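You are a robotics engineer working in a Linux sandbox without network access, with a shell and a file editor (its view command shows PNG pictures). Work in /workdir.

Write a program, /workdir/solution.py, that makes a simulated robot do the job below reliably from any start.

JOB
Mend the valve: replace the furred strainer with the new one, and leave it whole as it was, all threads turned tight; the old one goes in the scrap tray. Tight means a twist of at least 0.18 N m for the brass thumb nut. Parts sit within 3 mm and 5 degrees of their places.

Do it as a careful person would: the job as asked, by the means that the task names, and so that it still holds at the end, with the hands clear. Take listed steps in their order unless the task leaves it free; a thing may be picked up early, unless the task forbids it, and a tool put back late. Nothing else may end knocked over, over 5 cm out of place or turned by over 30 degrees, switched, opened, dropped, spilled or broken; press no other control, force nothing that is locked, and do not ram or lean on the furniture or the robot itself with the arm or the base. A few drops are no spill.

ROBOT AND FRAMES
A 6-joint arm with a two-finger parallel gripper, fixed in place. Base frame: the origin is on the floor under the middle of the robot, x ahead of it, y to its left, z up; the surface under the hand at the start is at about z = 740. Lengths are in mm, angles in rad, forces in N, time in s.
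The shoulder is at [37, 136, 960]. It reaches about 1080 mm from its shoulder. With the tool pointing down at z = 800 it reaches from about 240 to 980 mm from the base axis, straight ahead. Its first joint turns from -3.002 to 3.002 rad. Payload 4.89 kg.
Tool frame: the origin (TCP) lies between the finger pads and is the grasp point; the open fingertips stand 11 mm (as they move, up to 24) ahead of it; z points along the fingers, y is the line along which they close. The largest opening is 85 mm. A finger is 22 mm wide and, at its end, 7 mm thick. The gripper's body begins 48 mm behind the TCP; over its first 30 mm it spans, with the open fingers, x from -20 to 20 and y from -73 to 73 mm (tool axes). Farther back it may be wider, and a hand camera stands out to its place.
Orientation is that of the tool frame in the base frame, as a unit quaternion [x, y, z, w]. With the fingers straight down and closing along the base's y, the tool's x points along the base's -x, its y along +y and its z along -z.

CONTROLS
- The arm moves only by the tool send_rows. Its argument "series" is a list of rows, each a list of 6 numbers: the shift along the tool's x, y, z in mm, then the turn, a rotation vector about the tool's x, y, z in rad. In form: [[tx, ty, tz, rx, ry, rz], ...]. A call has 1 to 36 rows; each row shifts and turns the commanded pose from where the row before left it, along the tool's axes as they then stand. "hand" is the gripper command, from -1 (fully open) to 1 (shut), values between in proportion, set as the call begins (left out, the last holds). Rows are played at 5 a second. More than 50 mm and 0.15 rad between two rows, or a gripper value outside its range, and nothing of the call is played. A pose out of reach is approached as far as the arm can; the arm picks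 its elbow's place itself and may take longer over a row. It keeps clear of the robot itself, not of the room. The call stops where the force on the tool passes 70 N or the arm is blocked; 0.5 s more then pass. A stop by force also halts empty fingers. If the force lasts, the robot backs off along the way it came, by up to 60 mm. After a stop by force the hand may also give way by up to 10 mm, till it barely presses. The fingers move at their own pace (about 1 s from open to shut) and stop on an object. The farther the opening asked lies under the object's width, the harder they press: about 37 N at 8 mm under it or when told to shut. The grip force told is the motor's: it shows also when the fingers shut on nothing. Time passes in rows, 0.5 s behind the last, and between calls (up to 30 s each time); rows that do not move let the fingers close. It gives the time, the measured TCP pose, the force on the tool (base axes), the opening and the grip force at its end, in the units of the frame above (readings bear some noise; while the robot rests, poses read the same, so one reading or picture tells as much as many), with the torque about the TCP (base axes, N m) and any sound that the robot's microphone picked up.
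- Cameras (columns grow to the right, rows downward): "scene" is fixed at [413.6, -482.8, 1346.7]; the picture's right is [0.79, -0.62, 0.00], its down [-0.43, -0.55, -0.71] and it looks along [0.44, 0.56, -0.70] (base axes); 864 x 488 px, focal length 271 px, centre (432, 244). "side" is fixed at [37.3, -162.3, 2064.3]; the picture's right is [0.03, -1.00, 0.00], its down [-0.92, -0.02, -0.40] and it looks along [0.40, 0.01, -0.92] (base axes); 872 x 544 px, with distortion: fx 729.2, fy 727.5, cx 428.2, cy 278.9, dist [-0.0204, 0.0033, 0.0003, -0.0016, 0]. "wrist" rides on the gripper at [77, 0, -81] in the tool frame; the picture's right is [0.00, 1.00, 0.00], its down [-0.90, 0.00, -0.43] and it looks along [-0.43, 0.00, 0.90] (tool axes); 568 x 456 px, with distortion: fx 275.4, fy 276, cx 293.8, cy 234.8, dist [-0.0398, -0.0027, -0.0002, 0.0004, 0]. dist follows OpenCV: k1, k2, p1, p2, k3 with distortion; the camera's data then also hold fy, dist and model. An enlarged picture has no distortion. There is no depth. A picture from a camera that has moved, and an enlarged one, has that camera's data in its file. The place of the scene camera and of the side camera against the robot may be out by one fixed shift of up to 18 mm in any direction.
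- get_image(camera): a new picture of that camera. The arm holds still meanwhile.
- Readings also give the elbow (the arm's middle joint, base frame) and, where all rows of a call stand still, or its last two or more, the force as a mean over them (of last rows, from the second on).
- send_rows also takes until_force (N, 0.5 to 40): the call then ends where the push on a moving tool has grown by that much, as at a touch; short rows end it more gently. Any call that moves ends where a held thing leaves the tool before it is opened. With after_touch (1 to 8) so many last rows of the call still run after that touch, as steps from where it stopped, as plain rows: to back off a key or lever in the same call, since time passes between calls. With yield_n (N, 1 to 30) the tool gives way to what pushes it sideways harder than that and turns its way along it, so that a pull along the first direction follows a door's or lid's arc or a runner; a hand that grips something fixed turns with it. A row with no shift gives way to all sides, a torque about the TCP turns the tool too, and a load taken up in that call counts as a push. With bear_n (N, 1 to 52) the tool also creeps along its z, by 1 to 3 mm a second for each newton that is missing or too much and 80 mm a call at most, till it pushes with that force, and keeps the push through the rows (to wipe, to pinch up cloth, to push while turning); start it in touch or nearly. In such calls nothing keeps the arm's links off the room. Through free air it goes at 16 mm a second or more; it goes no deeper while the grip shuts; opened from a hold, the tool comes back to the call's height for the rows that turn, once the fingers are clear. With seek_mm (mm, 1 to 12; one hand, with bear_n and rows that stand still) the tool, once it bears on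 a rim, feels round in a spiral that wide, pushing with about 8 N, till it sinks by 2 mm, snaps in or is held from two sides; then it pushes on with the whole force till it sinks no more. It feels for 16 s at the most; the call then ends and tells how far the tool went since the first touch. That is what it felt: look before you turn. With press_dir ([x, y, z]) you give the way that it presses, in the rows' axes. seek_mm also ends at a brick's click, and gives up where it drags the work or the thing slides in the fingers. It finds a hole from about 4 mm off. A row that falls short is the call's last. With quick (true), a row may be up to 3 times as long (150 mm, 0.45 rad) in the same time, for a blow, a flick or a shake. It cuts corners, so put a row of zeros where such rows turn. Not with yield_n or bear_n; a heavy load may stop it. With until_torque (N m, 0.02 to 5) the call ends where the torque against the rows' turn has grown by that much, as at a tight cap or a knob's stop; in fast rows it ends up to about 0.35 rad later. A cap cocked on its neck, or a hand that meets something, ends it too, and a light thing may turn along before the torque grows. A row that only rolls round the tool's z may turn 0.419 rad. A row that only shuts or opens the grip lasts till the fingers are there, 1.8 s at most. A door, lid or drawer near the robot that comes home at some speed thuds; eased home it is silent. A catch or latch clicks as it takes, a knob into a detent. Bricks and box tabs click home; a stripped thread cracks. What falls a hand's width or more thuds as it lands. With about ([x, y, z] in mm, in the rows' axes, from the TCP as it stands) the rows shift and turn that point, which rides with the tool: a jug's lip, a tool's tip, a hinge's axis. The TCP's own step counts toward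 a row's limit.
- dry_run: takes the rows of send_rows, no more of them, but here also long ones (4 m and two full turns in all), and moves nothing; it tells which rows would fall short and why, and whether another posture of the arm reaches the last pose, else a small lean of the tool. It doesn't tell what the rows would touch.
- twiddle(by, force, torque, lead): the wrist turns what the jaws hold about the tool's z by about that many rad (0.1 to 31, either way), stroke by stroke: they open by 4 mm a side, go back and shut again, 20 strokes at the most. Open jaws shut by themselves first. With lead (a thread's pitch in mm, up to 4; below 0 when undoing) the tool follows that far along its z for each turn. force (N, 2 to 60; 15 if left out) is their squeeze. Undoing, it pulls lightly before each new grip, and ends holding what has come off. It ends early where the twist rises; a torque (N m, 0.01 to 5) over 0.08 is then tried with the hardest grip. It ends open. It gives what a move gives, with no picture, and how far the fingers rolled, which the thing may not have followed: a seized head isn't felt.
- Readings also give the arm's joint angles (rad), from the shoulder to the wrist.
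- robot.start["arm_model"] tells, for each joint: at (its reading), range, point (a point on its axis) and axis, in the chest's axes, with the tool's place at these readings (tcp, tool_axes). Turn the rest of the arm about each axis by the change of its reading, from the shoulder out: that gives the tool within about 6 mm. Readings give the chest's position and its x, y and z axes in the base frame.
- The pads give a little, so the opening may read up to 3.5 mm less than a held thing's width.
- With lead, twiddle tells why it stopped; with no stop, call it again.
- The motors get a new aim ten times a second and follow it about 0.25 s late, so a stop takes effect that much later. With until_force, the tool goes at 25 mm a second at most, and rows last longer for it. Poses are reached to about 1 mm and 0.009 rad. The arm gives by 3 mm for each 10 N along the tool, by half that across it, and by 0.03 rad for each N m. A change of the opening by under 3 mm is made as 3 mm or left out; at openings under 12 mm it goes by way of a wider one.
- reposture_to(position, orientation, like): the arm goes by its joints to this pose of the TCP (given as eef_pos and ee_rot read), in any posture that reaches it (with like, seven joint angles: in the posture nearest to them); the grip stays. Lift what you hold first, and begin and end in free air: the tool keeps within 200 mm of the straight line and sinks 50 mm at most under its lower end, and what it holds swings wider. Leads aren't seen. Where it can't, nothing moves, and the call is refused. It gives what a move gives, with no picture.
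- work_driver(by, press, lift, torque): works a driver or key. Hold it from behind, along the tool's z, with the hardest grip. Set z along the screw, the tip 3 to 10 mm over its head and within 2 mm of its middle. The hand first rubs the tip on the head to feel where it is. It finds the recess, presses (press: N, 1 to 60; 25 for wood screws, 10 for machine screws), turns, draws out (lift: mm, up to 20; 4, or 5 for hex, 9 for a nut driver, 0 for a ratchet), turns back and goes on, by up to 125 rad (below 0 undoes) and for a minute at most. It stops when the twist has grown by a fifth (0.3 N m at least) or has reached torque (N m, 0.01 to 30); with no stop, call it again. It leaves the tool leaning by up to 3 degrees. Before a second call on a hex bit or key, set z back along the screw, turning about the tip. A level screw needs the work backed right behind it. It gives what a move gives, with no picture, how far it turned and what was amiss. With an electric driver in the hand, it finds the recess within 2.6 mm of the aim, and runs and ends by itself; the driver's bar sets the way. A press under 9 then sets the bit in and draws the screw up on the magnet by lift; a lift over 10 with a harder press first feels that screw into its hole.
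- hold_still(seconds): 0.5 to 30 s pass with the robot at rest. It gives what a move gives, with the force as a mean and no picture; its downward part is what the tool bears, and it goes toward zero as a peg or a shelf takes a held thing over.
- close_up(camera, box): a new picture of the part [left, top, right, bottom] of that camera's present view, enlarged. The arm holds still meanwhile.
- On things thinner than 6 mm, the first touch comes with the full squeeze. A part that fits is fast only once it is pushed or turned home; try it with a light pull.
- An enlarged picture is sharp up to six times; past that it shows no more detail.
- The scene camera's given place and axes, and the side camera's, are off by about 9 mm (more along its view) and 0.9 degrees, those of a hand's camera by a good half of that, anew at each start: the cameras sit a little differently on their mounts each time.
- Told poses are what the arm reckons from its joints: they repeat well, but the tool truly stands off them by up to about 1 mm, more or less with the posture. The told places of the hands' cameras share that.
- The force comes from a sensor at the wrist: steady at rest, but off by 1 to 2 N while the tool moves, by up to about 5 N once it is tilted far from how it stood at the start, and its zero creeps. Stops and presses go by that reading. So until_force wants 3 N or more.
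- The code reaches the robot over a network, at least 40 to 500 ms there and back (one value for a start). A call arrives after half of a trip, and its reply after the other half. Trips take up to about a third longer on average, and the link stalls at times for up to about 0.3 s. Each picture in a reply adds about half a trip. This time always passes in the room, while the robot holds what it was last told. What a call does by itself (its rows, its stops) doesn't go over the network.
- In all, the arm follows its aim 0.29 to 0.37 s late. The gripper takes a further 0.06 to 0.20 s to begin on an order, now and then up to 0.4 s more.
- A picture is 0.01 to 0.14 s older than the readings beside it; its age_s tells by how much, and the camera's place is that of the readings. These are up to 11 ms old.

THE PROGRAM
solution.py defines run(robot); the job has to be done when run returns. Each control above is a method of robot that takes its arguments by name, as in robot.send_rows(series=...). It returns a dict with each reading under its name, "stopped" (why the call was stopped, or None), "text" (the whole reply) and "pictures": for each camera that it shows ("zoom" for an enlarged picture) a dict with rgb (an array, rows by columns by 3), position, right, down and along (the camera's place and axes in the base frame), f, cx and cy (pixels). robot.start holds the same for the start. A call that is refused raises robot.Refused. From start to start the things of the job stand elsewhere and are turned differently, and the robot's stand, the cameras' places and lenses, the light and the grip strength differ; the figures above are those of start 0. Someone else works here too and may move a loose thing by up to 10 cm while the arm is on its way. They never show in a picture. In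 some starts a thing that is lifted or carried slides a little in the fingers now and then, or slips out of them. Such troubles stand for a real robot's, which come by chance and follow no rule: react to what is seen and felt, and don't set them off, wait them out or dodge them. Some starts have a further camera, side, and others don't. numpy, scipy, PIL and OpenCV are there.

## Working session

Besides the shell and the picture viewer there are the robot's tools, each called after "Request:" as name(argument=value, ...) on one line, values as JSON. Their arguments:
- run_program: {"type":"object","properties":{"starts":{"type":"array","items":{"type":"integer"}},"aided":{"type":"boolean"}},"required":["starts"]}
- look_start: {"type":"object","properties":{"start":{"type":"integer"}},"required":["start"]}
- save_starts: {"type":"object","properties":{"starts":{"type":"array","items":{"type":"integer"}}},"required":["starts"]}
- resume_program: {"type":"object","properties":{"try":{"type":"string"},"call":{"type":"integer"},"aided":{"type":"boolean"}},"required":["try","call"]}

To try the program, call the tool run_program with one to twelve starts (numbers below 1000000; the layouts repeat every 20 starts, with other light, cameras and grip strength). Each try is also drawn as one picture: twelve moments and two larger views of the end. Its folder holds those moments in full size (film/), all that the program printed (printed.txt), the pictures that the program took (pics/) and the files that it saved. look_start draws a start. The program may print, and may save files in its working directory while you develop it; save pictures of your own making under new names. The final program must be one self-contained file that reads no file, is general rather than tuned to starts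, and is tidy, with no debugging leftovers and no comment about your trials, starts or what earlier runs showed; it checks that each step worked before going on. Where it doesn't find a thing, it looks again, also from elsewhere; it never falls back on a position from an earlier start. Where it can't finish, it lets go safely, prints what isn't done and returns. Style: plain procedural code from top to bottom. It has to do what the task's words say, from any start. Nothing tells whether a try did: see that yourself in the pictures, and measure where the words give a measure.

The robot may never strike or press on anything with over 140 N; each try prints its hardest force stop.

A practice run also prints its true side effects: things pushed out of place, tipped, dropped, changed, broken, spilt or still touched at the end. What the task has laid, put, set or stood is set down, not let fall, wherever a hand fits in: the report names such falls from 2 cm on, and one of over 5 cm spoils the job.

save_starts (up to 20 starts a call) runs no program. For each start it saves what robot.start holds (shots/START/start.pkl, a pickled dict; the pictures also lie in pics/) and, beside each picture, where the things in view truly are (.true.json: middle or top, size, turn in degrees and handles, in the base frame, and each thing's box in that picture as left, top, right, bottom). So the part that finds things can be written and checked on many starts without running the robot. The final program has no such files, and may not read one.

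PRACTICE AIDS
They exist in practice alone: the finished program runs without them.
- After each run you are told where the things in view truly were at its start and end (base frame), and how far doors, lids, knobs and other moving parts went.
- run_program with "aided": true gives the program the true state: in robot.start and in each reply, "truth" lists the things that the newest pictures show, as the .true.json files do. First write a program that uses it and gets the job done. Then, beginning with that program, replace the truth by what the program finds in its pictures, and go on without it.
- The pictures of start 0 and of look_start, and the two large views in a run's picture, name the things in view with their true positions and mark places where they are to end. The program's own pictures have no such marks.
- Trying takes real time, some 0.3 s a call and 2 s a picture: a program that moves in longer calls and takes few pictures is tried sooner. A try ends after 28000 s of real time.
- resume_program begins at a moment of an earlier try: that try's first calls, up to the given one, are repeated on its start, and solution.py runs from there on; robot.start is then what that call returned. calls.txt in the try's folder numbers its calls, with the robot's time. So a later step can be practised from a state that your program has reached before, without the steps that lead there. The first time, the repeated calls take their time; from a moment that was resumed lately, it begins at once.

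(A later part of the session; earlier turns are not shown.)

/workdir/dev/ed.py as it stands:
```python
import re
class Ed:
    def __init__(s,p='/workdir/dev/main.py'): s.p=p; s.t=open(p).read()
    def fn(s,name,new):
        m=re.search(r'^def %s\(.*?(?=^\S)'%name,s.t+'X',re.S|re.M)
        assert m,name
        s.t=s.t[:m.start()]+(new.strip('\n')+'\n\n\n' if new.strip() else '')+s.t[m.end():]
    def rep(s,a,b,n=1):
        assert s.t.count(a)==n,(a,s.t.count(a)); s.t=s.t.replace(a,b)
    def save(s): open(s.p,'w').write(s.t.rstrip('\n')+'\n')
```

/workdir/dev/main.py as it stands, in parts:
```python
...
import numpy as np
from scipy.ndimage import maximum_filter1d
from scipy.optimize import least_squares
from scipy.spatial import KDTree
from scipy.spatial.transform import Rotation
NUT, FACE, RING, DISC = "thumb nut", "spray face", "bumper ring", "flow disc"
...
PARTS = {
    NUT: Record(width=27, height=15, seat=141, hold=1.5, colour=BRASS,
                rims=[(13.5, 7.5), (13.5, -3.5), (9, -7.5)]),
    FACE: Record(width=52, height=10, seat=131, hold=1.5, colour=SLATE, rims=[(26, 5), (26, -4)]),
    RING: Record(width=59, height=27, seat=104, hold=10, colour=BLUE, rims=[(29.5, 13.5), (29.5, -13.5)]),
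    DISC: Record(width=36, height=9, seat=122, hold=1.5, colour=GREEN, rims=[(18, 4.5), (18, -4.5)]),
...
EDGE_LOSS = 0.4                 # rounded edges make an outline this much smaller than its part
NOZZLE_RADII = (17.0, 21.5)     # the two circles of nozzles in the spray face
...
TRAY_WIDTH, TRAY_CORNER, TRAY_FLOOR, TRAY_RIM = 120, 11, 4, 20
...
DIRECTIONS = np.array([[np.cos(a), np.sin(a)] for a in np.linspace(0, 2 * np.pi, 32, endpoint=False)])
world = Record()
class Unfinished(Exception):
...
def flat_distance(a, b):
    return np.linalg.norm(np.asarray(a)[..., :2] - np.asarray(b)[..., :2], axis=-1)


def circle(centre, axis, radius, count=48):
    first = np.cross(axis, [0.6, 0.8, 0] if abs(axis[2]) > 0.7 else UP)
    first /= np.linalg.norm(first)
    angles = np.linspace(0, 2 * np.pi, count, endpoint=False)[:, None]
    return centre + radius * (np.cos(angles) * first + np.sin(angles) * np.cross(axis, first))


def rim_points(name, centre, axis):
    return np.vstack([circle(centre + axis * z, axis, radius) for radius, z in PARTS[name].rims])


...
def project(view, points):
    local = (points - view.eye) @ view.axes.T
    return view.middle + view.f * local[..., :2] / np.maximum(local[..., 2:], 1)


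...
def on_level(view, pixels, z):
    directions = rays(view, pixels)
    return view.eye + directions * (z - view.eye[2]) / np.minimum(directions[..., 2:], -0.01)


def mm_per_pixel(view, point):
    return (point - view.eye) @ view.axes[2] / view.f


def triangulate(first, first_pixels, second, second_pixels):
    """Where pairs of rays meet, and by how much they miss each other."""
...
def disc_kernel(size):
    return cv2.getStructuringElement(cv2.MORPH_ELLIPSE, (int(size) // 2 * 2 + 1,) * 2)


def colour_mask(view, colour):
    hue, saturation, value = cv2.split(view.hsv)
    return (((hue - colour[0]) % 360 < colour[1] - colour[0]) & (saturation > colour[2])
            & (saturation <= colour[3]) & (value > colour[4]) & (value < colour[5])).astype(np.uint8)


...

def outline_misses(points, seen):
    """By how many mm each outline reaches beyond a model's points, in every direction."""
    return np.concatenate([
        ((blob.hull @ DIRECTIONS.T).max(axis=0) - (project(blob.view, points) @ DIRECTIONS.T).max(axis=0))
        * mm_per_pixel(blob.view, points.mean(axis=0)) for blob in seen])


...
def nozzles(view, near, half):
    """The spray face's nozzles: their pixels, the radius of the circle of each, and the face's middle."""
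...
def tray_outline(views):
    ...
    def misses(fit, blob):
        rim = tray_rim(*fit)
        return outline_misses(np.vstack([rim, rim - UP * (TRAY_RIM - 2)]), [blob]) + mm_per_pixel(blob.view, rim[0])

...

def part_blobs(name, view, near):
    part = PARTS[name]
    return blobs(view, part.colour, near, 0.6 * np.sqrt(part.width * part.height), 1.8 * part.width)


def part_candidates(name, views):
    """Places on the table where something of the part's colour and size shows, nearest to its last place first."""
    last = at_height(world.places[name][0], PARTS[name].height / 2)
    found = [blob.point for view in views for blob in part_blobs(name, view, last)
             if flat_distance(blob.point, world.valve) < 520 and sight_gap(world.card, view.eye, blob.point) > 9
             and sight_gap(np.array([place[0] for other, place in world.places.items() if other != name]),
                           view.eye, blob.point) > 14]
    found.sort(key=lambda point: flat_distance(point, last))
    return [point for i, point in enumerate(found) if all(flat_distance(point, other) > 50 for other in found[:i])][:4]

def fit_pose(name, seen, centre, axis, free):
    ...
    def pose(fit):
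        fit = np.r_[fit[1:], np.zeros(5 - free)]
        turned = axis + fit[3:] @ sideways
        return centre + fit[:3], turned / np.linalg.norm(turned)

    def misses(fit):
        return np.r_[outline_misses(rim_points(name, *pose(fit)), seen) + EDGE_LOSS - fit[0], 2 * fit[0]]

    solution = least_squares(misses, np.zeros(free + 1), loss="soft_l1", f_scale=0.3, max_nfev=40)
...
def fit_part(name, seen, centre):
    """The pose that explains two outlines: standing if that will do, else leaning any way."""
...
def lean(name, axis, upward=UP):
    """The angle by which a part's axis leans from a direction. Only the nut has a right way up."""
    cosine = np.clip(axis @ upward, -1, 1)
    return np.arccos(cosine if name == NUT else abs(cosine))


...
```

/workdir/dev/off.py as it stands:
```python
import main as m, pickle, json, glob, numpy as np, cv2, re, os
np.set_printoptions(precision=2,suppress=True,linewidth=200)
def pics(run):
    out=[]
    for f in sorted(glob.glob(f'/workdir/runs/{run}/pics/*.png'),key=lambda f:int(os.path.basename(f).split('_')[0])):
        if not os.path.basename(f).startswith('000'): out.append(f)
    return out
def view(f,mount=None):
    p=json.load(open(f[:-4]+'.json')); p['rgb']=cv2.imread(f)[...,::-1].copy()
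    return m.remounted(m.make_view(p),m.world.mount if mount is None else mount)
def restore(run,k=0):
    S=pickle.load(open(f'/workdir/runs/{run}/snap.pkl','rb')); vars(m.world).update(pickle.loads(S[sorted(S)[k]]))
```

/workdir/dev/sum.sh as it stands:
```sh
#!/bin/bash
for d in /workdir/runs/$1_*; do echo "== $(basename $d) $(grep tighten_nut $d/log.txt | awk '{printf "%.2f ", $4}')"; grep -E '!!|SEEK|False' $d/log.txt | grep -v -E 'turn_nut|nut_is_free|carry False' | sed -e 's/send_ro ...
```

```bash
cd /workdir; dev/sum.sh 026 | grep -v -E 'set_down False|lower_onto_stud.*False' | cut -c1-150
```

```text
== 026_start119 
[117 t=194]    !! send_rows {'hand': -1} None thud [526.9, 96.8, 918.2] [0.3, -0.9, 0.4] 85.1
[117 t=196]    !! STRESS thumb nut 49 178 0 truth [183.0, -96.0, 658.0] tilt 80
[118 t=196]    !! send_rows {'hand': -1.0} None thud [526.9, 96.8, 918.2] [0.2, -0.9, 0.5] 85.1
[123 t=207] measure thumb nut False [526.8   96.9  749.54] truth [198.0, -93.0, 53.0] tilt 0 
[127 t=213] measure thumb nut False [559.5   59.93 888.04] truth [198.0, -93.0, 53.0] tilt 0 
== 026_start120 0.30 
[117 t=213]    !! STRESS thumb nut 111 81 -0.12 truth [565.0, 73.0, 747.0] tilt 180
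[171 t=265]    !! STRESS thumb nut 186 60 0.67 truth [655.0, -4.0, 754.0] tilt 90
[243 t=331]    !! send_rows {'hand': -1} None thud [513.1, -75.1, 931.8] [-0.2, 0.0, -0.4] 85.1
[243 t=333]    !! STRESS spray face 16 192 0 truth [573.0, 28.0, 745.0] tilt 180
[264 t=369]    !! send_rows {'hand': -1} None thud [481.4, -131.3, 933.3] [-0.1, 0.2, -0.3] 85.1
[264 t=372]    !! STRESS bumper ring 50 193 0 truth [334.0, -459.0, 754.0] tilt 180
[270 t=381] measure bumper ring False [ 481.4  -131.4   749.74] truth [334.0, -459.0, 754.0] tilt 180 
[274 t=388] measure bumper ring False [508.74 -90.09 857.24] truth [334.0, -459.0, 754.0] tilt 180 
[357 t=549]    !! send_rows {'hand': -1} None thud [452.8, -174.8, 912.2] [0.0, -0.5, -0.7] 85.1
[357 t=552]    !! STRESS flow disc 101 147 0.63 truth [353.0, -98.0, 744.0] tilt 0
[363 t=561] measure flow disc False [ 453.   -174.8   749.74] truth [353.0, -98.0, 744.0] tilt 0 
[442 t=715]    !!  row 15: DROP None [562.0, 104.9, 790.9] [1.3, -0.2, 1.6] 17.2
[448 t=732] measure thumb nut False [562.   104.9  749.74] truth [596.0, 205.0, 754.0] tilt 90 
== 026_start121 0.29 
[117 t=196]    !! STRESS thumb nut 16 190 0 truth [552.0, 94.0, 889.0] tilt 0
[123 t=205] measure thumb nut False [554.8   94.   749.74] truth [552.0, 94.0, 889.0] tilt 0 
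[135 t=232] pick thumb nut False None 45.2 0.0 truth [544.0, 101.0, 889.0] tilt 0 
[194 t=341]    !! STRESS flow disc 173 57 0.55 
[218 t=375]    !! send_rows {'hand': -1} None thud [585.2, 69.6, 931.3] [0.0, 0.2, -0.1] 85.1
[218 t=378]    !! STRESS furred strainer 48 192 0 truth [630.0, -7.0, 749.0] tilt 0
[314 t=551]    !! STRESS bumper ring 16 193 0 truth [558.0, 109.0, 858.0] tilt 0
[320 t=560] measure bumper ring False [546.9  119.6  749.74] truth [558.0, 109.0, 858.0] tilt 0 
[374 t=665]    !! STRESS thumb nut 0 185 0 truth [574.0, 97.0, 895.0] tilt 90
[380 t=673] measure thumb nut False [561.2  110.2  749.74] truth [574.0, 97.0, 895.0] tilt 90 
== 026_start122 
[118 t=238]    !! STRESS thumb nut 148 58 -0.63 truth [526.0, 146.0, 754.0] tilt 90
[142 t=289]    !! STRESS thumb nut 165 69 0.52 truth [547.0, 101.0, 754.0] tilt 90
[161 t=328]    !! STRESS thumb nut 163 65 0.53 truth [536.0, 147.0, 747.0] tilt 180
[187 t=379]    !! STRESS thumb nut 163 58 0.67 truth [543.0, 108.0, 754.0] tilt 90
[220 t=447]    !! send_rows {'hand': -1} None thud, thud [701.4, 89.8, 932.2] [-0.6, -0.5, -0.1] 85.3
[220 t=449]    !! STRESS spray face 31 192 0 truth [286.0, 956.0, 133.0] tilt 90
[221 t=449]    !! send_rows {'hand': -1.0} None thud [701.4, 89.8, 932.2] [-0.6, -0.6, 0.0] 85.3
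[226 t=461] measure spray face False [701.3   89.9  749.94] truth [-853.0, 3490.0, 26.0] tilt 90 
[230 t=469] measure spray face False [708.59  59.41 875.94] truth [-853.0, 3490.0, 26.0] tilt 90 
[237 t=483] measure spray face False [696.3   59.58 744.94] truth [-853.0, 3490.0, 26.0] tilt 90 
[241 t=492] measure spray face False [366.42  57.81 744.94] truth [-853.0, 3490.0, 26.0] tilt 90 
[248 t=508] measure spray face False [703.88  89.46 744.94] truth [-853.0, 3490.0, 26.0] tilt 90 
[252 t=518] measure spray face False [728.61  35.49 744.94] truth [-853.0, 3490.0, 26.0] tilt 90 
[256 t=526] measure spray face False [666.57  30.63 744.94] truth [-853.0, 3490.0, 26.0] tilt 90 
[265 t=544] measure spray face False [735.41  64.46 744.94] truth [-853.0, 3490.0, 26.0] tilt 90 
[269 t=552] measure spray face False [697.22 253.42 744.94] truth [-853.0, 3490.0, 26.0] tilt 90 
[273 t=564] measure spray face False [ 624.18 -281.4   744.94] truth [-853.0, 3490.0, 26.0] tilt 90 
[277 t=574] measure spray face False [210.33 -43.   744.94] truth [-853.0, 3490.0, 26.0] tilt 90 
[286 t=593] measure spray face False [710.82  65.75 744.94] truth [-853.0, 3490.0, 26.0] tilt 90 
== 026_start123 
[116 t=240]    !!  row 13: DROP None [562.5, -534.6, 798.8] [-0.6, 0.2, 0.0] 16.7
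[122 t=257] measure thumb nut False [ 562.5  -534.6   749.74] truth [422.0, -637.0, 747.0] tilt 180 
[143 t=294]    !!  row 9: DROP None [457.9, -590.5, 805.9] [-0.7, 0.1, 0.8] 17.3
[180 t=368]    !!  row 12: DROP thud [491.2, -591.6, 806.3] [-0.8, 0.1, 0.8] 42.5
[186 t=384] measure spray face False [ 491.2  -591.6   749.74] truth [495.0, -591.0, 748.0] tilt 7 
[194 t=400] measure spray face False [ 495.17 -590.35  746.23] truth [495.0, -591.0, 748.0] tilt 7 
[194 t=400] measure spray face False [ 560.27 -658.76  875.74] truth [495.0, -591.0, 748.0] tilt 7 
[201 t=414] measure spray face False [ 539.59 -604.61  744.74] truth [495.0, -591.0, 748.0] tilt 7 
[208 t=429] measure spray face False [ 492.77 -595.32  744.74] truth [495.0, -591.0, 748.0] tilt 7 
[212 t=437] measure spray face False [ 572.5  -652.97  744.74] truth [495.0, -591.0, 748.0] tilt 7 
[225 t=464] measure spray face False [ 495.82 -589.83  748.85] truth [495.0, -591.0, 748.0] tilt 7 
[225 t=464] measure spray face False [ 583.94 -675.92  744.74] truth [495.0, -591.0, 748.0] tilt 7 
[229 t=472] measure spray face False [ 682.17 -471.12  744.74] truth [495.0, -591.0, 748.0] tilt 7 
[233 t=482] measure spray face False [ 256.14 -715.6   744.74] truth [495.0, -591.0, 748.0] tilt 7 
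[237 t=493] measure spray face False [ 758.46 -505.14  744.74] truth [495.0, -591.0, 748.0] tilt 7 
[244 t=507] measure spray face False [ 494.4  -589.39  744.74] truth [495.0, -591.0, 748.0] tilt 7 
[248 t=514] measure spray face False [ 542.17 -615.77  744.74] truth [495.0, -591.0, 748.0] tilt 7 
[252 t=523] measure spray face False [ 550.9  -676.66  744.74] truth [495.0, -591.0, 748.0] tilt 7 
[258 t=534] measure spray face False [ 493.27 -588.71  744.74] truth [495.0, -591.0, 748.0] tilt 7 
== 026_start124 
[118 t=219]    !! STRESS thumb nut 164 39 0.04 truth [480.0, -68.0, 747.0] tilt 180
[159 t=291]    !! send_rows {'hand': -1} None thud [612.6, 6.2, 911.3] [0.5, 0.7, 0.0] 85.3
[159 t=294]    !! STRESS spray face 65 171 0 truth [589.0, 5.0, 748.0] tilt 173
[165 t=303] measure spray face False [612.6    6.3  750.24] truth [589.0, 5.0, 748.0] tilt 173 
[173 t=319] measure spray face False [588.39   5.92 749.91] truth [589.0, 5.0, 748.0] tilt 173 
[173 t=319] measure spray face False [659.22 -39.38 876.24] truth [589.0, 5.0, 748.0] tilt 173 
[180 t=332] measure spray face False [626.99   9.59 745.24] truth [589.0, 5.0, 748.0] tilt 173 
[184 t=340] measure spray face False [646.58 -57.24 745.24] truth [589.0, 5.0, 748.0] tilt 173 
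[188 t=349] measure spray face False [ 768.58 -412.39  745.24] truth [589.0, 5.0, 748.0] tilt 173 
[195 t=364] measure spray face False [625.06  10.19 745.24] truth [589.0, 5.0, 748.0] tilt 173 
[199 t=372] measure spray face False [ 744.39 -144.88  745.24] truth [589.0, 5.0, 748.0] tilt 173 
[206 t=385] measure spray face False [591.74   9.71 745.24] truth [589.0, 5.0, 748.0] tilt 173 
[213 t=400] measure spray face False [740.56 160.79 745.24] truth [589.0, 5.0, 748.0] tilt 173 
[217 t=409] measure spray face False [ 510.06 -298.8   745.24] truth [589.0, 5.0, 748.0] tilt 173 
[221 t=416] measure spray face False [ 563.24 -361.71  745.24] truth [589.0, 5.0, 748.0] tilt 173 
[225 t=422] measure spray face False [193.28 -70.4  745.24] truth [589.0, 5.0, 748.0] tilt 173 
[232 t=437] measure spray face False [588.14   4.74 745.24] truth [589.0, 5.0, 748.0] tilt 173 
[240 t=452] measure spray face False [588.66   6.11 748.96] truth [589.0, 5.0, 748.0] tilt 173 
[240 t=452] measure spray face False [657.54  13.1  745.24] truth [589.0, 5.0, 748.0] tilt 173 
[244 t=461] measure spray face False [621.98 -80.37 745.24] truth [589.0, 5.0, 748.0] tilt 173 
[248 t=470] measure spray face False [668.92 -59.45 745.24] truth [589.0, 5.0, 748.0] tilt 173 
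[255 t=484] measure spray face False [666.71 -34.3  745.24] truth [589.0, 5.0, 748.0] tilt 173 
[259 t=494] measure spray face False [615.78 -85.06 745.24] truth [589.0, 5.0, 748.0] tilt 173 
== 026_start125 0.31 
[117 t=212]    !! send_rows {'hand': -1} None thud [643.5, 11.5, 930.5] [-0.2, -0.2, 0.6] 85.2
[117 t=215]    !! STRESS thumb nut 17 192 0 truth [402.0, 110.0, 747.0] tilt 180
[123 t=226] measure thumb nut False [643.4   11.5  749.44] truth [402.0, 110.0, 747.0] tilt 180 
[127 t=233] measure thumb nut False [659.4   10.55 887.94] truth [402.0, 110.0, 747.0] tilt 180 
[168 t=300]    !! send_rows {'hand': -1} None thud [632.5, -9.2, 930.6] [-0.1, -0.9, 0.5] 85.2
[168 t=302]    !! STRESS spray face 33 192 0 truth [632.0, -9.0, 914.0] tilt 0
[174 t=313] measure spray face False [632.5   -9.3  749.44] truth [632.0, -9.0, 914.0] tilt 0 
[178 t=320] measure spray face False [659.4   10.55 875.44] truth [632.0, -9.0, 914.0] tilt 0 
[185 t=333] measure spray face False [616.47 -25.19 744.44] truth [632.0, -9.0, 914.0] tilt 0 
[189 t=342] measure spray face False [617.04  46.49 744.44] truth [632.0, -9.0, 914.0] tilt 0 
[198 t=364] pick spray face False None 64.5 0.0 truth [632.0, -9.0, 914.0] tilt 0 
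[261 t=495]    !! STRESS furred strainer 172 64 -0.68 truth [694.0, -216.0, 753.0] tilt 180
[290 t=545]    !! STRESS furred strainer 213 60 -0.67 truth [657.0, -206.0, 753.0] tilt 180
[341 t=639]    !! STRESS new strainer 32 192 0 truth [616.0, 130.0, 749.0] tilt 180
[431 t=830] measure thumb nut False [495.4   14.55 752.94] truth [330.0, 70.0, 754.0] tilt 90 
== 026_start126 
[131 t=232]    !! send_rows {'hand': -1} None thud [503.1, -36.1, 930.6] [0.1, 0.6, 0.5] 85.1
[131 t=234]    !! STRESS spray face 47 192 0 truth [506.0, -239.0, 749.0] tilt 180
[137 t=243] measure spray face False [503.1  -36.2  749.44] truth [506.0, -239.0, 749.0] tilt 180 
[141 t=253] measure spray face False [509.77  10.17 875.44] truth [506.0, -239.0, 749.0] tilt 180 
[148 t=267] measure spray face False [ 510.93 -246.68  744.44] truth [506.0, -239.0, 749.0] tilt 180 
[155 t=283] measure spray face False [527.48 -16.09 744.44] truth [506.0, -239.0, 749.0] tilt 180 
[159 t=294] measure spray face False [544.34  59.46 744.44] truth [506.0, -239.0, 749.0] tilt 180 
[163 t=304] measure spray face False [ 510.45 -252.58  744.44] truth [506.0, -239.0, 749.0] tilt 180 
[170 t=317] measure spray face False [ 509.7  -241.61  744.44] truth [506.0, -239.0, 749.0] tilt 180 
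[177 t=332] measure spray face False [541.67  12.58 744.44] truth [506.0, -239.0, 749.0] tilt 180 
[181 t=341] measure spray face False [ 512.07 -246.12  744.44] truth [506.0, -239.0, 749.0] tilt 180 
[185 t=351] measure spray face False [ 325.92 -270.69  744.44] truth [506.0, -239.0, 749.0] tilt 180 
[189 t=361] measure spray face False [639.45 254.47 744.44] truth [506.0, -239.0, 749.0] tilt 180 
[196 t=374] measure spray face False [ 507.16 -247.44  744.44] truth [506.0, -239.0, 749.0] tilt 180 
[203 t=387] measure spray face False [ 508.47 -242.11  744.44] truth [506.0, -239.0, 749.0] tilt 180 
```

```bash
cd /workdir/dev; cat > t7.py <<'E'
from off import *
tiles=[]
for run,call in (('026_start123',186),('026_start124',165),('026_start126',148)):
    restore(run,-1)
    P=[f for f in pics(run) if 'zoom' in f]
    L=[l.split() for l in open(f'../runs/{run}/calls.txt')]
    k=sum(1 for l in L[:call] if l[3]=='close_up')
    for f in P[k-2:k]:
        v=view(f); im=cv2.imread(f)
        mask=m.colour_mask(v,m.SLATE)
        o=im.copy(); o[mask>0]=(0.5*o[mask>0]+[0,127,0]).astype(np.uint8)
        tiles.append(np.hstack([im,o])); print(f)
cv2.imwrite('../v/a.jpg',cv2.resize(np.vstack([np.hstack(tiles[i:i+2]) for i in (0,2,4)]),None,fx=0.8,fy=0.8))
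E
python3 t7.py
```

```text
/workdir/runs/026_start123/pics/221_zoom.png
/workdir/runs/026_start123/pics/223_zoom.png
/workdir/runs/026_start124/pics/197_zoom.png
/workdir/runs/026_start124/pics/199_zoom.png
/workdir/runs/026_start126/pics/177_zoom.png
/workdir/runs/026_start126/pics/179_zoom.png
```

View /workdir/v/a.jpg

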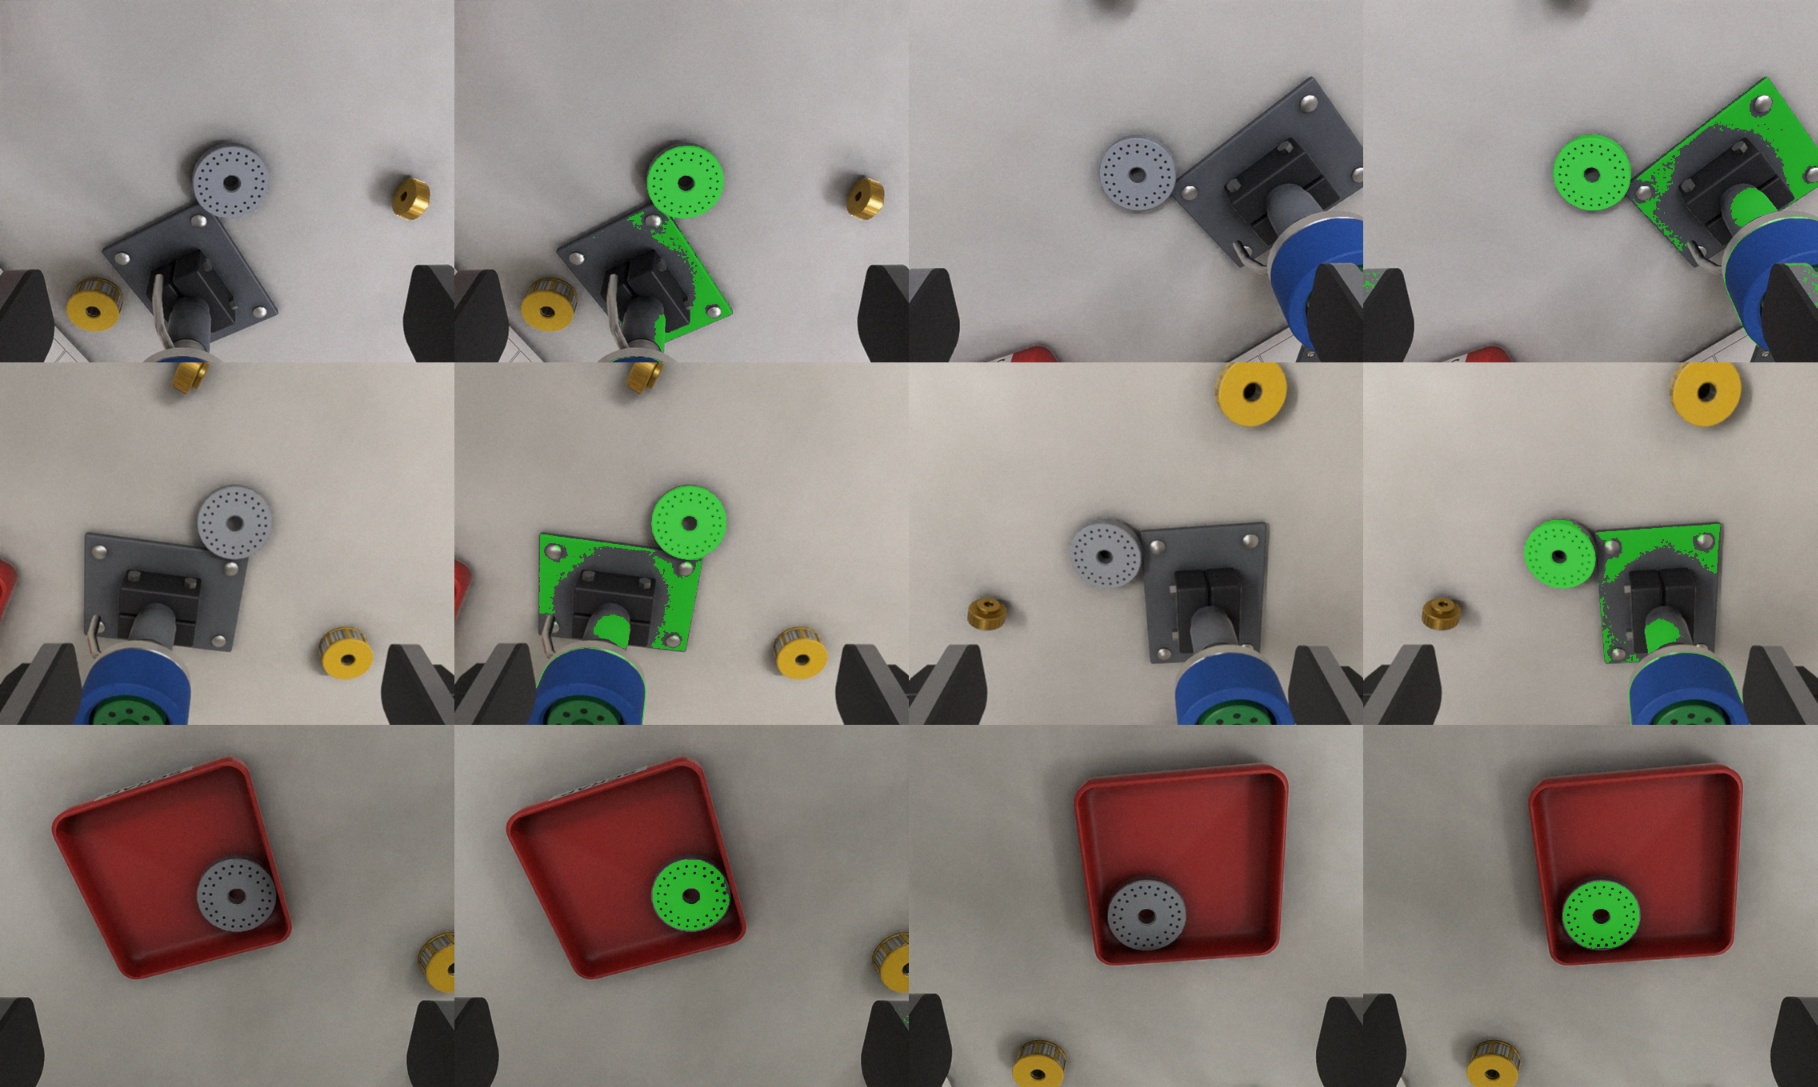

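```bash
cd /workdir; for r in 125 120 122; do echo == $r; grep -E 'thumb nut|set_down|feel_down' runs/026_start$r/log.txt | grep -v -E 'hover|fit_part' | sed 's/cpu=.*//' | awk '/thumb nut/{p=3} p>0{print; p--}' | cut -c1-150 | head -42; done
```

```text
== 125
[117 t=215]    !! STRESS thumb nut 17 192 0 truth [402.0, 110.0, 747.0] tilt 180
[117 t=215] set_down False [643.5  11.5 930.5] 
[123 t=226] measure thumb nut False [643.4   11.5  749.44] truth [402.0, 110.0, 747.0] tilt 180 
[127 t=233] measure thumb nut False [659.4   10.55 887.94] truth [402.0, 110.0, 747.0] tilt 180 
[130 t=238] part_candidates thumb nut [[401.0, 110.0, 747.0]] 
[134 t=246] measure thumb nut True [401.35 109.51 746.94] truth [402.0, 110.0, 747.0] tilt 180 
[138 t=246] plan_grip thumb nut -0.6 -0.8 
[146 t=263] pick thumb nut True [ 7.02 -0.   20.76] 26.7 29.4 truth [402.0, 110.0, 748.0] tilt 180 
[154 t=276] feel_down 764.6 [-1.6, -2.1, -2.1] 
[156 t=280] set_down True [482.3 -25.  787.6] 
[156 t=280] take_off thumb nut 
[168 t=302] set_down False [632.5  -9.2 930.6] 
[216 t=404] feel_down 764.1 [0.3, 0.0, 1.4] 
[431 t=830] measure thumb nut False [495.4   14.55 752.94] truth [330.0, 70.0, 754.0] tilt 90 
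[434 t=836] part_candidates thumb nut [[331.0, 71.0, 747.0]] 
[438 t=844] measure thumb nut True [330.86  70.76 746.94] truth [330.0, 70.0, 754.0] tilt 90 
[439 t=844] plan_grip thumb nut -1.6 -0.8 
[447 t=859] pick thumb nut True [-7.66 -0.   25.34] 26.4 29.8 truth [331.0, 69.0, 753.0] tilt 90 
[451 t=868] feel_down 770.2 [-1.7, -2.3, -2.8] 
[453 t=872] set_down True [484.4 -17.4 793.9] 
[459 t=883] measure thumb nut True [495.4   14.55 747.13] truth [495.0, 14.0, 747.0] tilt 0 
[460 t=883] plan_grip thumb nut 0.0 0.0 
[468 t=898] pick thumb nut True [ 0.46 -0.   18.19] 26.4 33.3 truth [495.0, 15.0, 747.0] tilt 0 
[471 t=907] feel_down 911.7 [-0.2, -0.5, 1.0] 
[471 t=907] lower_onto_stud thumb nut True [659.5  10.  911.7] -0.8 truth [659.0, 10.0, 895.0] tilt 0 
[560 t=1089] measure thumb nut True [659.4   10.55 888.28] truth [659.0, 10.0, 889.0] tilt 0 
== 120
[117 t=213]    !! STRESS thumb nut 111 81 -0.12 truth [565.0, 73.0, 747.0] tilt 180
[117 t=213] set_down False [539.9  17.2 846.5] 
[127 t=231] measure thumb nut True [564.95  72.92 745.99] truth [565.0, 73.0, 747.0] tilt 180 
[127 t=231] measure thumb nut True [539.9   17.1  749.74] truth [565.0, 73.0, 747.0] tilt 180 
[128 t=231] plan_grip thumb nut -0.3 -0.8 
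[136 t=245] pick thumb nut True [ 6.65 -0.   20.09] 26.9 35.9 truth [565.0, 73.0, 748.0] tilt 180 
[171 t=265]    !! STRESS thumb nut 186 60 0.67 truth [655.0, -4.0, 754.0] tilt 90
[171 t=265] set_down False [666.2   7.5 824. ] 
[177 t=276] measure thumb nut True [666.2    7.4  749.74] truth [655.0, -4.0, 754.0] tilt 90 
[178 t=276] plan_grip thumb nut 1.5 -0.4 
[185 t=294] pick thumb nut True [-6.22  0.   21.69] 26.9 35.8 truth [656.0, -4.0, 753.0] tilt 90 
[229 t=309] feel_down 769.0 [-0.7, 0.1, 0.0] 
[231 t=312] set_down True [661.9 -40.5 798. ] 
[231 t=312] take_off thumb nut 
[243 t=333] set_down False [513.1 -75.1 931.8] 
[264 t=372] set_down False [ 481.4 -131.3  933.3] 
[430 t=696] measure thumb nut True [668.74 -14.09 753.24] truth [671.0, -13.0, 754.0] tilt 90 
[431 t=696] plan_grip thumb nut 1.6 -0.6 
[439 t=714] pick thumb nut True [-6.53  0.   21.36] 27.1 34.8 truth [670.0, -13.0, 753.0] tilt 90 
[442 t=719] set_down False [562.  104.9 790.9] 
[448 t=732] measure thumb nut False [562.   104.9  749.74] truth [596.0, 205.0, 754.0] tilt 90 
[451 t=737] part_candidates thumb nut [[598.0, 206.0, 747.0]] 
[455 t=746] measure thumb nut True [598.17 205.8  747.24] truth [596.0, 205.0, 754.0] tilt 90 
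[456 t=746] plan_grip thumb nut 1.3 -0.4 
[464 t=763] pick thumb nut True [-4.72  0.   21.8 ] 26.9 35.5 truth [596.0, 205.0, 753.0] tilt 90 
[506 t=780] feel_down 770.5 [-1.3, 0.1, -0.8] 
[508 t=784] set_down True [661.9 -38.3 800. ] 
[514 t=796] measure thumb nut True [668.74 -14.09 753.24] truth [667.0, -15.0, 754.0] tilt 90 
[515 t=796] plan_grip thumb nut 1.6 -0.8 
[522 t=814] pick thumb nut True [-7.16  0.   25.63] 26.9 35.6 truth [667.0, -15.0, 753.0] tilt 90 
[526 t=823] feel_down 771.4 [1.0, 0.9, 0.8] 
[528 t=826] set_down True [564.  129.  794.1] 
[534 t=839] measure thumb nut True [560.74  93.91 747.35] truth [561.0, 96.0, 747.0] tilt 0 
[535 t=839] plan_grip thumb nut 0.0 0.0 
[543 t=854] pick thumb nut True [ 0.6   0.   18.31] 26.9 35.0 truth [561.0, 95.0, 748.0] tilt 0 
[546 t=863] feel_down 912.1 [-0.1, -0.3, -0.2] 
[546 t=863] lower_onto_stud thumb nut True [509.2 -90.2 912.1] -0.8 truth [509.0, -90.0, 895.0] tilt 0 
[636 t=1039] measure thumb nut True [508.74 -90.09 888.61] truth [509.0, -90.0, 889.0] tilt 0 
== 122
[118 t=238]    !! STRESS thumb nut 148 58 -0.63 truth [526.0, 146.0, 754.0] tilt 90
[118 t=238] set_down False [560.9  62.5 823.1] 
[128 t=259] measure thumb nut True [525.36 144.68 752.16] truth [526.0, 146.0, 754.0] tilt 90 
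[128 t=259] measure thumb nut True [561.    62.5  749.94] truth [526.0, 146.0, 754.0] tilt 90 
[129 t=259] plan_grip thumb nut -1.4 0.8 
[137 t=277] pick thumb nut True [ 6.56 -0.   26.95] 26.0 28.6 truth [525.0, 146.0, 753.0] tilt 90 
[142 t=289]    !! STRESS thumb nut 165 69 0.52 truth [547.0, 101.0, 754.0] tilt 90
[142 t=289] set_down False [545.4  82.9 833.2] 
[148 t=299] measure thumb nut True [545.4   82.8  749.94] truth [547.0, 101.0, 754.0] tilt 90 
[149 t=299] plan_grip thumb nut 1.4 -0.8 
[156 t=316] pick thumb nut True [-6.66  0.   26.47] 26.0 32.7 truth [547.0, 102.0, 753.0] tilt 90 
[161 t=328]    !! STRESS thumb nut 163 65 0.53 truth [536.0, 147.0, 747.0] tilt 180
[161 t=328] set_down False [546.3  77.  829.8] 
[171 t=348] measure thumb nut True [535.14 146.23 746.46] truth [536.0, 147.0, 747.0] tilt 180 
[171 t=348] measure thumb nut True [546.3   77.   749.94] truth [536.0, 147.0, 747.0] tilt 180 
[172 t=348] plan_grip thumb nut 0.0 -0.8 
[180 t=364] pick thumb nut True [ 6.91 -0.   20.98] 26.5 28.1 truth [536.0, 147.0, 748.0] tilt 180 
[187 t=379]    !! STRESS thumb nut 163 58 0.67 truth [543.0, 108.0, 754.0] tilt 90
[187 t=379] set_down False [547.3  81.9 823.6] 
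[193 t=392] measure thumb nut True [547.3   81.8  749.94] truth [543.0, 108.0, 754.0] tilt 90 
[194 t=392] plan_grip thumb nut 1.4 0.8 
[202 t=412] pick thumb nut True [ 6.5  -0.   25.86] 26.8 30.4 truth [543.0, 108.0, 753.0] tilt 90 
[206 t=422] feel_down 769.4 [0.2, 0.1, -0.3] 
[208 t=426] set_down True [539.1  28.3 791.8] 
[208 t=426] take_off thumb nut 
[220 t=449] set_down False [701.4  89.8 932.2] 
```

```bash
cd /workdir/dev; python3 - <<'E'
from ed import Ed
e=Ed()
e.fn('blobs','''
def make_blob(view, pixels, z):
    """The convex outline of some pixels, with its middle in the picture and at a level."""
    hull = cv2.convexHull(pixels.astype(np.float32)).reshape(-1, 2)
    pixel = np.array(cv2.minEnclosingCircle(hull)[0])
    point = on_level(view, pixel, z)
    return Record(view=view, hull=hull.astype(float), pixel=pixel, point=point, of_nozzles=False,
                  size=2 * np.sqrt(cv2.contourArea(hull) / np.pi) * mm_per_pixel(view, point),
                  whole=hull.min() > 1 and np.all(hull.max(axis=0) < np.array(view.grey.shape[::-1]) - 2))


def blobs(view, colour, near, smallest, largest):
    """Outlines of patches of a colour whose size in mm, at the level of a point, is within bounds.

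    Those nearest to the point come first."""
    scale = max(mm_per_pixel(view, near), 0.05)
    mask = cv2.morphologyEx(colour_mask(view, colour), cv2.MORPH_OPEN, disc_kernel(1.2 / scale))
    mask = cv2.morphologyEx(mask, cv2.MORPH_CLOSE, disc_kernel(2.5 / scale))
    contours = cv2.findContours(mask, cv2.RETR_LIST, cv2.CHAIN_APPROX_SIMPLE)[0]
    found = [make_blob(view, contour, near[2]) for contour in contours if cv2.contourArea(contour, oriented=True) < 0]
    return sorted((blob for blob in found if smallest < blob.size < largest),
                  key=lambda blob: flat_distance(blob.point, near))


def dark_spots(grey, scale):
    """The pixels of dark spots as large as a nozzle, in a picture of so many mm per pixel."""
    around = cv2.morphologyEx(grey, cv2.MORPH_CLOSE, disc_kernel(4 / scale))
    _, _, stats, middles = cv2.connectedComponentsWithStats((grey < 0.75 * around).astype(np.uint8))
    middles = middles[(stats[:, 2:4].max(axis=1) * scale < 3.8) & (stats[:, 4] * scale ** 2 > 0.9)]
    rims = map_coordinates(grey, (middles[:, None] + DIRECTIONS * 2.4 / scale).T[::-1], order=1)
    return middles[rims.min(axis=0) > 0.72 * rims.max(axis=0)]


def nozzle_blobs(view, near):
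    """Outlines of crowds of dark spots, such as the spray face's nozzles."""
    scale = max(mm_per_pixel(view, near), 0.05)
    spots = dark_spots(view.grey, scale)
    count, crowd = connected_components(flat_distance(spots[:, None], spots) * scale < 10)
    return [Record(**{**vars(make_blob(view, spots[crowd == index], near[2])), "of_nozzles": True})
            for index in range(count) if np.sum(crowd == index) >= 24]
''')
e.fn('outline_misses','''
def outline_misses(points, blob):
    """By how many mm an outline reaches beyond a model's points, in every direction."""
    reaches = [(pixels @ DIRECTIONS.T).max(axis=0) for pixels in (blob.hull, project(blob.view, points))]
    return (reaches[0] - reaches[1]) * mm_per_pixel(blob.view, points.mean(axis=0))
''')
e.rep("(TRAY_RIM - 2)]), [blob])","(TRAY_RIM - 2)]), blob)")
e.fn('part_blobs','''
def part_blobs(name, view, near):
    part = PARTS[name]
    coloured = blobs(view, part.colour, near, 0.6 * np.sqrt(part.width * part.height), 1.8 * part.width)
    return (nozzle_blobs(view, near) if name == FACE else []) + coloured


def model_points(name, centre, axis, blob):
    """The points of a part that make up this kind of outline."""
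    if not blob.of_nozzles:
        return rim_points(name, centre, axis)
    facing = axis * np.sign(axis @ (blob.view.eye - centre))
    return circle(centre + facing * PARTS[name].height / 2, axis, NOZZLE_RADII[1] + EDGE_LOSS)
''')
e.rep('''        return np.r_[outline_misses(rim_points(name, *pose(fit)), seen) + EDGE_LOSS - fit[0], 2 * fit[0]]
''','''        beyond = np.concatenate([outline_misses(model_points(name, *pose(fit), blob), blob) for blob in seen])
        return np.r_[beyond + EDGE_LOSS - fit[0], 2 * fit[0]]
''')
e.rep("import maximum_filter1d\n","import map_coordinates, maximum_filter1d\n")
e.rep("from scipy.spatial import KDTree","from scipy.sparse.csgraph import connected_components\nfrom scipy.spatial import KDTree")
e.save()
E
cat > t8.py <<'E'
from off import *
import sys
# replay every logged measure of the face
name=m.FACE
for run in sorted(os.listdir('../runs')):
    if not any(run.startswith(a) for a in sys.argv[1:]): continue
    restore(run,-1)
    P=[f for f in pics(run) if 'zoom' in f]
    L=[l.split() for l in open(f'../runs/{run}/calls.txt')]
    done=set()
    for l in open(f'../runs/{run}/log.txt'):
        g=re.match(r'\[(\d+) .*measure spray face (\w+) \[(.*?)\] truth (\[.*?\]) tilt (\d+)',l)
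        if not g or g[1] in done: continue
        done.add(g[1]); near=np.array(g[3].split(),float); tr=np.array(eval(g[4]))
        if m.flat_distance(near,tr)>100: continue
        k=sum(1 for x in L[:int(g[1])] if x[3]=='close_up')
        V=[view(f) for f in P[k-2:k]]
        seen=[[b for b in m.part_blobs(name,v,near) if b.whole][:3] for v in V]
        out=[]
        for a,b in m.product(*seen):
            c,gap=m.triangulate(a.view,a.pixel,b.view,b.pixel)
            if gap<8 and -8<c[2]-m.world.table<190:
                f=m.fit_part(name,[a,b],c); out.append((round(f.error,2),'NS'[not a.of_nozzles]+'NS'[not b.of_nozzles],(f.place[0]-tr).round(1).tolist(),round(np.degrees(m.lean(name,f.place[1])))))
        out.sort()
        print(run,g[1],g[2],g[5],[len(m.dark_spots(v.grey,m.mm_per_pixel(v,near))) for v in V],out[:1],[o[:2] for o in out[1:4]])
E
python3 t8.py 023 024 026 | sed 's/np.float64//g'
```

```text
023_start101 259 True 0 [41, 40] [((0.13), 'NN', [-0.2, 0.9, -1.2], 0)] [((0.16), 'SN'), ((0.25), 'NS'), ((0.27), 'SS')]
023_start102 263 True 0 [40, 40] [((0.26), 'NN', [-0.9, -0.5, -0.3], 0)] [((0.28), 'SN'), ((0.33), 'SS'), ((0.36), 'NS')]
023_start103 266 True 0 [40, 40] [((0.07), 'NN', [0.5, -1.7, -1.6], 0)] [((0.26), 'NS'), ((0.35), 'SS'), ((0.38), 'SN')]
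023_start104 274 True 0 [40, 40] [((0.14), 'SN', [-0.4, 0.4, -1.1], 0)] [((0.17), 'NN'), ((0.26), 'SS'), ((0.3), 'NS')]
023_start105 274 True 0 [40, 41] [((0.07), 'NN', [-0.2, 0.2, -1.6], 0)] [((0.18), 'SN'), ((0.3), 'NS'), ((0.32), 'SS')]
023_start106 135 False 0 [40, 40] [((0.05), 'NN', [-0.2, 0.2, -0.2], 0)] []
023_start106 139 True 0 [43, 40] [((0.13), 'NN', [-0.3, -0.1, -0.6], 0)] [((0.29), 'SN'), ((0.32), 'NS'), ((0.49), 'SS')]
023_start106 293 True 0 [43, 40] [((0.06), 'NN', [-0.4, 1.0, -1.0], 0)] [((0.24), 'SN'), ((0.28), 'NS'), ((0.3), 'SS')]
024_start107 269 True 0 [55, 40] [((0.07), 'NN', [-0.3, -0.3, -0.6], 0)] [((0.14), 'SN'), ((0.2), 'NS'), ((0.24), 'SS')]
024_start108 251 True 0 [40, 40] [((0.06), 'NN', [0.2, -0.2, -0.8], 0)] [((0.16), 'SN'), ((0.28), 'NS'), ((0.29), 'SS')]
024_start109 251 True 0 [40, 40] [((0.23), 'NN', [0.1, 1.3, -1.0], 0)] [((0.23), 'SN'), ((0.34), 'SS'), ((0.36), 'NS')]
024_start110 251 True 0 [40, 40] [((0.16), 'NN', [-0.1, 0.3, 0.1], 0)] [((0.16), 'SN'), ((0.37), 'NS'), ((0.38), 'SS')]
024_start111 266 True 0 [40, 43] [((0.11), 'NN', [0.1, -0.2, -1.3], 0)] [((0.17), 'SN'), ((0.31), 'NS'), ((0.32), 'SS')]
024_start112 253 True 0 [40, 40] [((0.07), 'NN', [0.3, -0.8, -1.0], 0)] [((0.19), 'NS'), ((0.21), 'SN'), ((0.28), 'SS')]
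024_start113 254 True 0 [40, 45] [((0.08), 'NN', [-0.9, 0.6, -1.2], 0)] [((0.37), 'SS'), ((0.42), 'SN'), ((0.43), 'NS')]
024_start113 275 True 0 [40, 40] [((0.12), 'NN', [-0.9, 0.6, -0.8], 0)] [((0.21), 'SN'), ((0.26), 'NS'), ((0.28), 'SS')]
024_start114 251 True 0 [40, 41] [((0.07), 'NN', [0.3, 0.4, -1.1], 0)] [((0.19), 'SN'), ((0.2), 'NS'), ((0.26), 'SS')]
024_start115 251 True 0 [55, 69] [((0.07), 'NN', [-0.1, 1.0, -1.5], 0)] [((0.15), 'NS'), ((0.18), 'SN'), ((0.23), 'SS')]
024_start116 292 True 0 [40, 44] [((0.17), 'NN', [-0.4, 1.3, -0.5], 0)] [((0.21), 'SN'), ((0.33), 'SS'), ((0.34), 'NS')]
024_start117 266 True 0 [40, 44] [((0.11), 'NN', [0.9, -1.7, -1.4], 0)] [((0.15), 'SN'), ((0.21), 'NS'), ((0.24), 'SS')]
024_start118 266 True 0 [66, 56] [((0.21), 'NN', [0.7, -0.3, -0.4], 0)] [((0.25), 'SN'), ((0.3), 'NS'), ((0.33), 'SS')]
026_start120 253 True 180 [40, 41] [((0.06), 'NN', [0.1, -0.1, -1.3], 0)] [((0.13), 'SN'), ((0.21), 'NS'), ((0.24), 'SS')]
026_start120 410 True 180 [40, 40] [((0.1), 'NN', [0.3, -0.1, -1.1], 0)] [((0.13), 'NS'), ((0.29), 'SN'), ((0.31), 'SS')]
026_start121 342 True 0 [40, 40] [((0.17), 'NN', [-0.2, 0.2, 0.4], 0)] [((0.25), 'SN'), ((0.28), 'NS'), ((0.3), 'SS')]
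026_start123 186 False 7 [40, 40] [((0.06), 'NN', [0.1, 0.5, -0.8], 7)] [((0.29), 'NS')]
026_start123 194 False 7 [41, 40] [((0.07), 'NN', [0.0, 0.7, -0.3], 7)] [((0.34), 'NS')]
026_start123 201 False 7 [40, 40] [((0.27), 'NS', [0.3, 0.8, -0.5], 0)] [((0.34), 'NN')]
026_start123 208 False 7 [40, 40] [((0.06), 'NN', [0.1, 0.7, -0.4], 7)] [((0.31), 'NS')]
026_start123 212 False 7 [55, 44] [((0.18), 'NN', [0.2, 0.6, -0.6], 7)] [((0.34), 'SN')]
026_start123 225 False 7 [41, 40] [((0.11), 'NN', [0.1, 0.5, -0.7], 7)] [((0.29), 'NS')]
026_start123 244 False 7 [40, 40] [((0.08), 'NN', [-0.1, 0.7, -0.6], 7)] [((0.31), 'NS')]
026_start123 248 False 7 [43, 40] [((0.32), 'NN', [-0.1, 0.9, -0.7], 0)] []
026_start123 258 False 7 [40, 40] [((0.06), 'NN', [-0.0, 0.5, -0.6], 7)] [((0.33), 'SN')]
026_start124 165 False 173 [40, 40] [((0.08), 'NN', [-0.1, 0.6, -0.5], 7)] [((0.21), 'NS')]
026_start124 173 False 173 [40, 40] [((0.07), 'NN', [0.0, 0.6, -0.6], 7)] [((0.19), 'NS')]
026_start124 180 False 173 [40, 40] [((0.06), 'NN', [0.0, 0.7, -0.5], 6)] [((0.25), 'NS')]
026_start124 184 False 173 [43, 44] [((0.06), 'NN', [-0.1, 0.6, -0.7], 7)] [((0.17), 'SN'), ((18.89), 'SS')]
026_start124 195 False 173 [40, 40] [((0.09), 'NN', [-0.1, 0.7, -0.6], 7)] [((0.3), 'NS')]
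026_start124 206 False 173 [40, 40] [((0.07), 'NN', [-0.0, 0.6, -0.2], 7)] [((0.19), 'NS')]
026_start124 232 False 173 [40, 40] [((0.06), 'NN', [0.0, 0.5, -0.6], 7)] [((0.18), 'NS')]
026_start124 240 False 173 [40, 40] [((0.07), 'NN', [0.1, 0.8, -0.4], 7)] [((0.18), 'NS')]
026_start124 244 False 173 [41, 39] [((0.08), 'NN', [0.0, 0.8, -1.0], 7)] []
026_start124 255 False 173 [40, 40] [((0.08), 'NN', [-0.1, 0.6, 0.1], 6)] []
026_start124 259 False 173 [42, 35] [((0.13), 'NN', [0.1, 0.7, -1.1], 7)] []
026_start125 174 False 0 [15, 27] [((18.75), 'SS', [21.4, 25.6, -126.8], 0)] []
026_start125 178 False 0 [11, 11] [((42.6), 'SS', [24.7, 25.3, -108.0], 0)] []
026_start125 185 False 0 [14, 30] [] []
026_start125 189 False 0 [4, 22] [((14.49), 'SS', [23.6, 24.4, -122.0], 0)] []
026_start125 411 True 180 [40, 47] [((0.07), 'NN', [0.1, 0.8, -1.2], 0)] [((0.2), 'SN'), ((0.32), 'NS'), ((0.33), 'SS')]
026_start126 148 False 180 [40, 39] [((0.21), 'NN', [1.7, -0.8, -0.8], 0)] [((0.73), 'SN'), ((0.83), 'NS'), ((1.58), 'SS')]
026_start126 163 False 180 [40, 38] [((0.14), 'NN', [1.6, -0.6, -0.3], 0)] [((0.77), 'SN'), ((0.83), 'NS'), ((1.6), 'SS')]
026_start126 170 False 180 [38, 42] [((0.16), 'NN', [1.6, -0.6, -0.1], 0)] [((0.8), 'SN'), ((0.81), 'NS'), ((1.7), 'SS')]
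026_start126 181 False 180 [40, 39] [((0.23), 'NN', [1.9, -0.6, -1.0], 0)] [((0.7), 'SN'), ((0.81), 'NS'), ((1.51), 'SS')]
026_start126 196 False 180 [40, 40] [((0.22), 'NN', [1.4, -0.9, -0.3], 0)] [((0.72), 'SN'), ((0.84), 'NS'), ((1.58), 'SS')]
026_start126 203 False 180 [39, 42] [((0.17), 'NN', [1.7, -0.7, -0.5], 0)] [((0.8), 'SN'), ((0.84), 'NS'), ((1.68), 'SS')]
```

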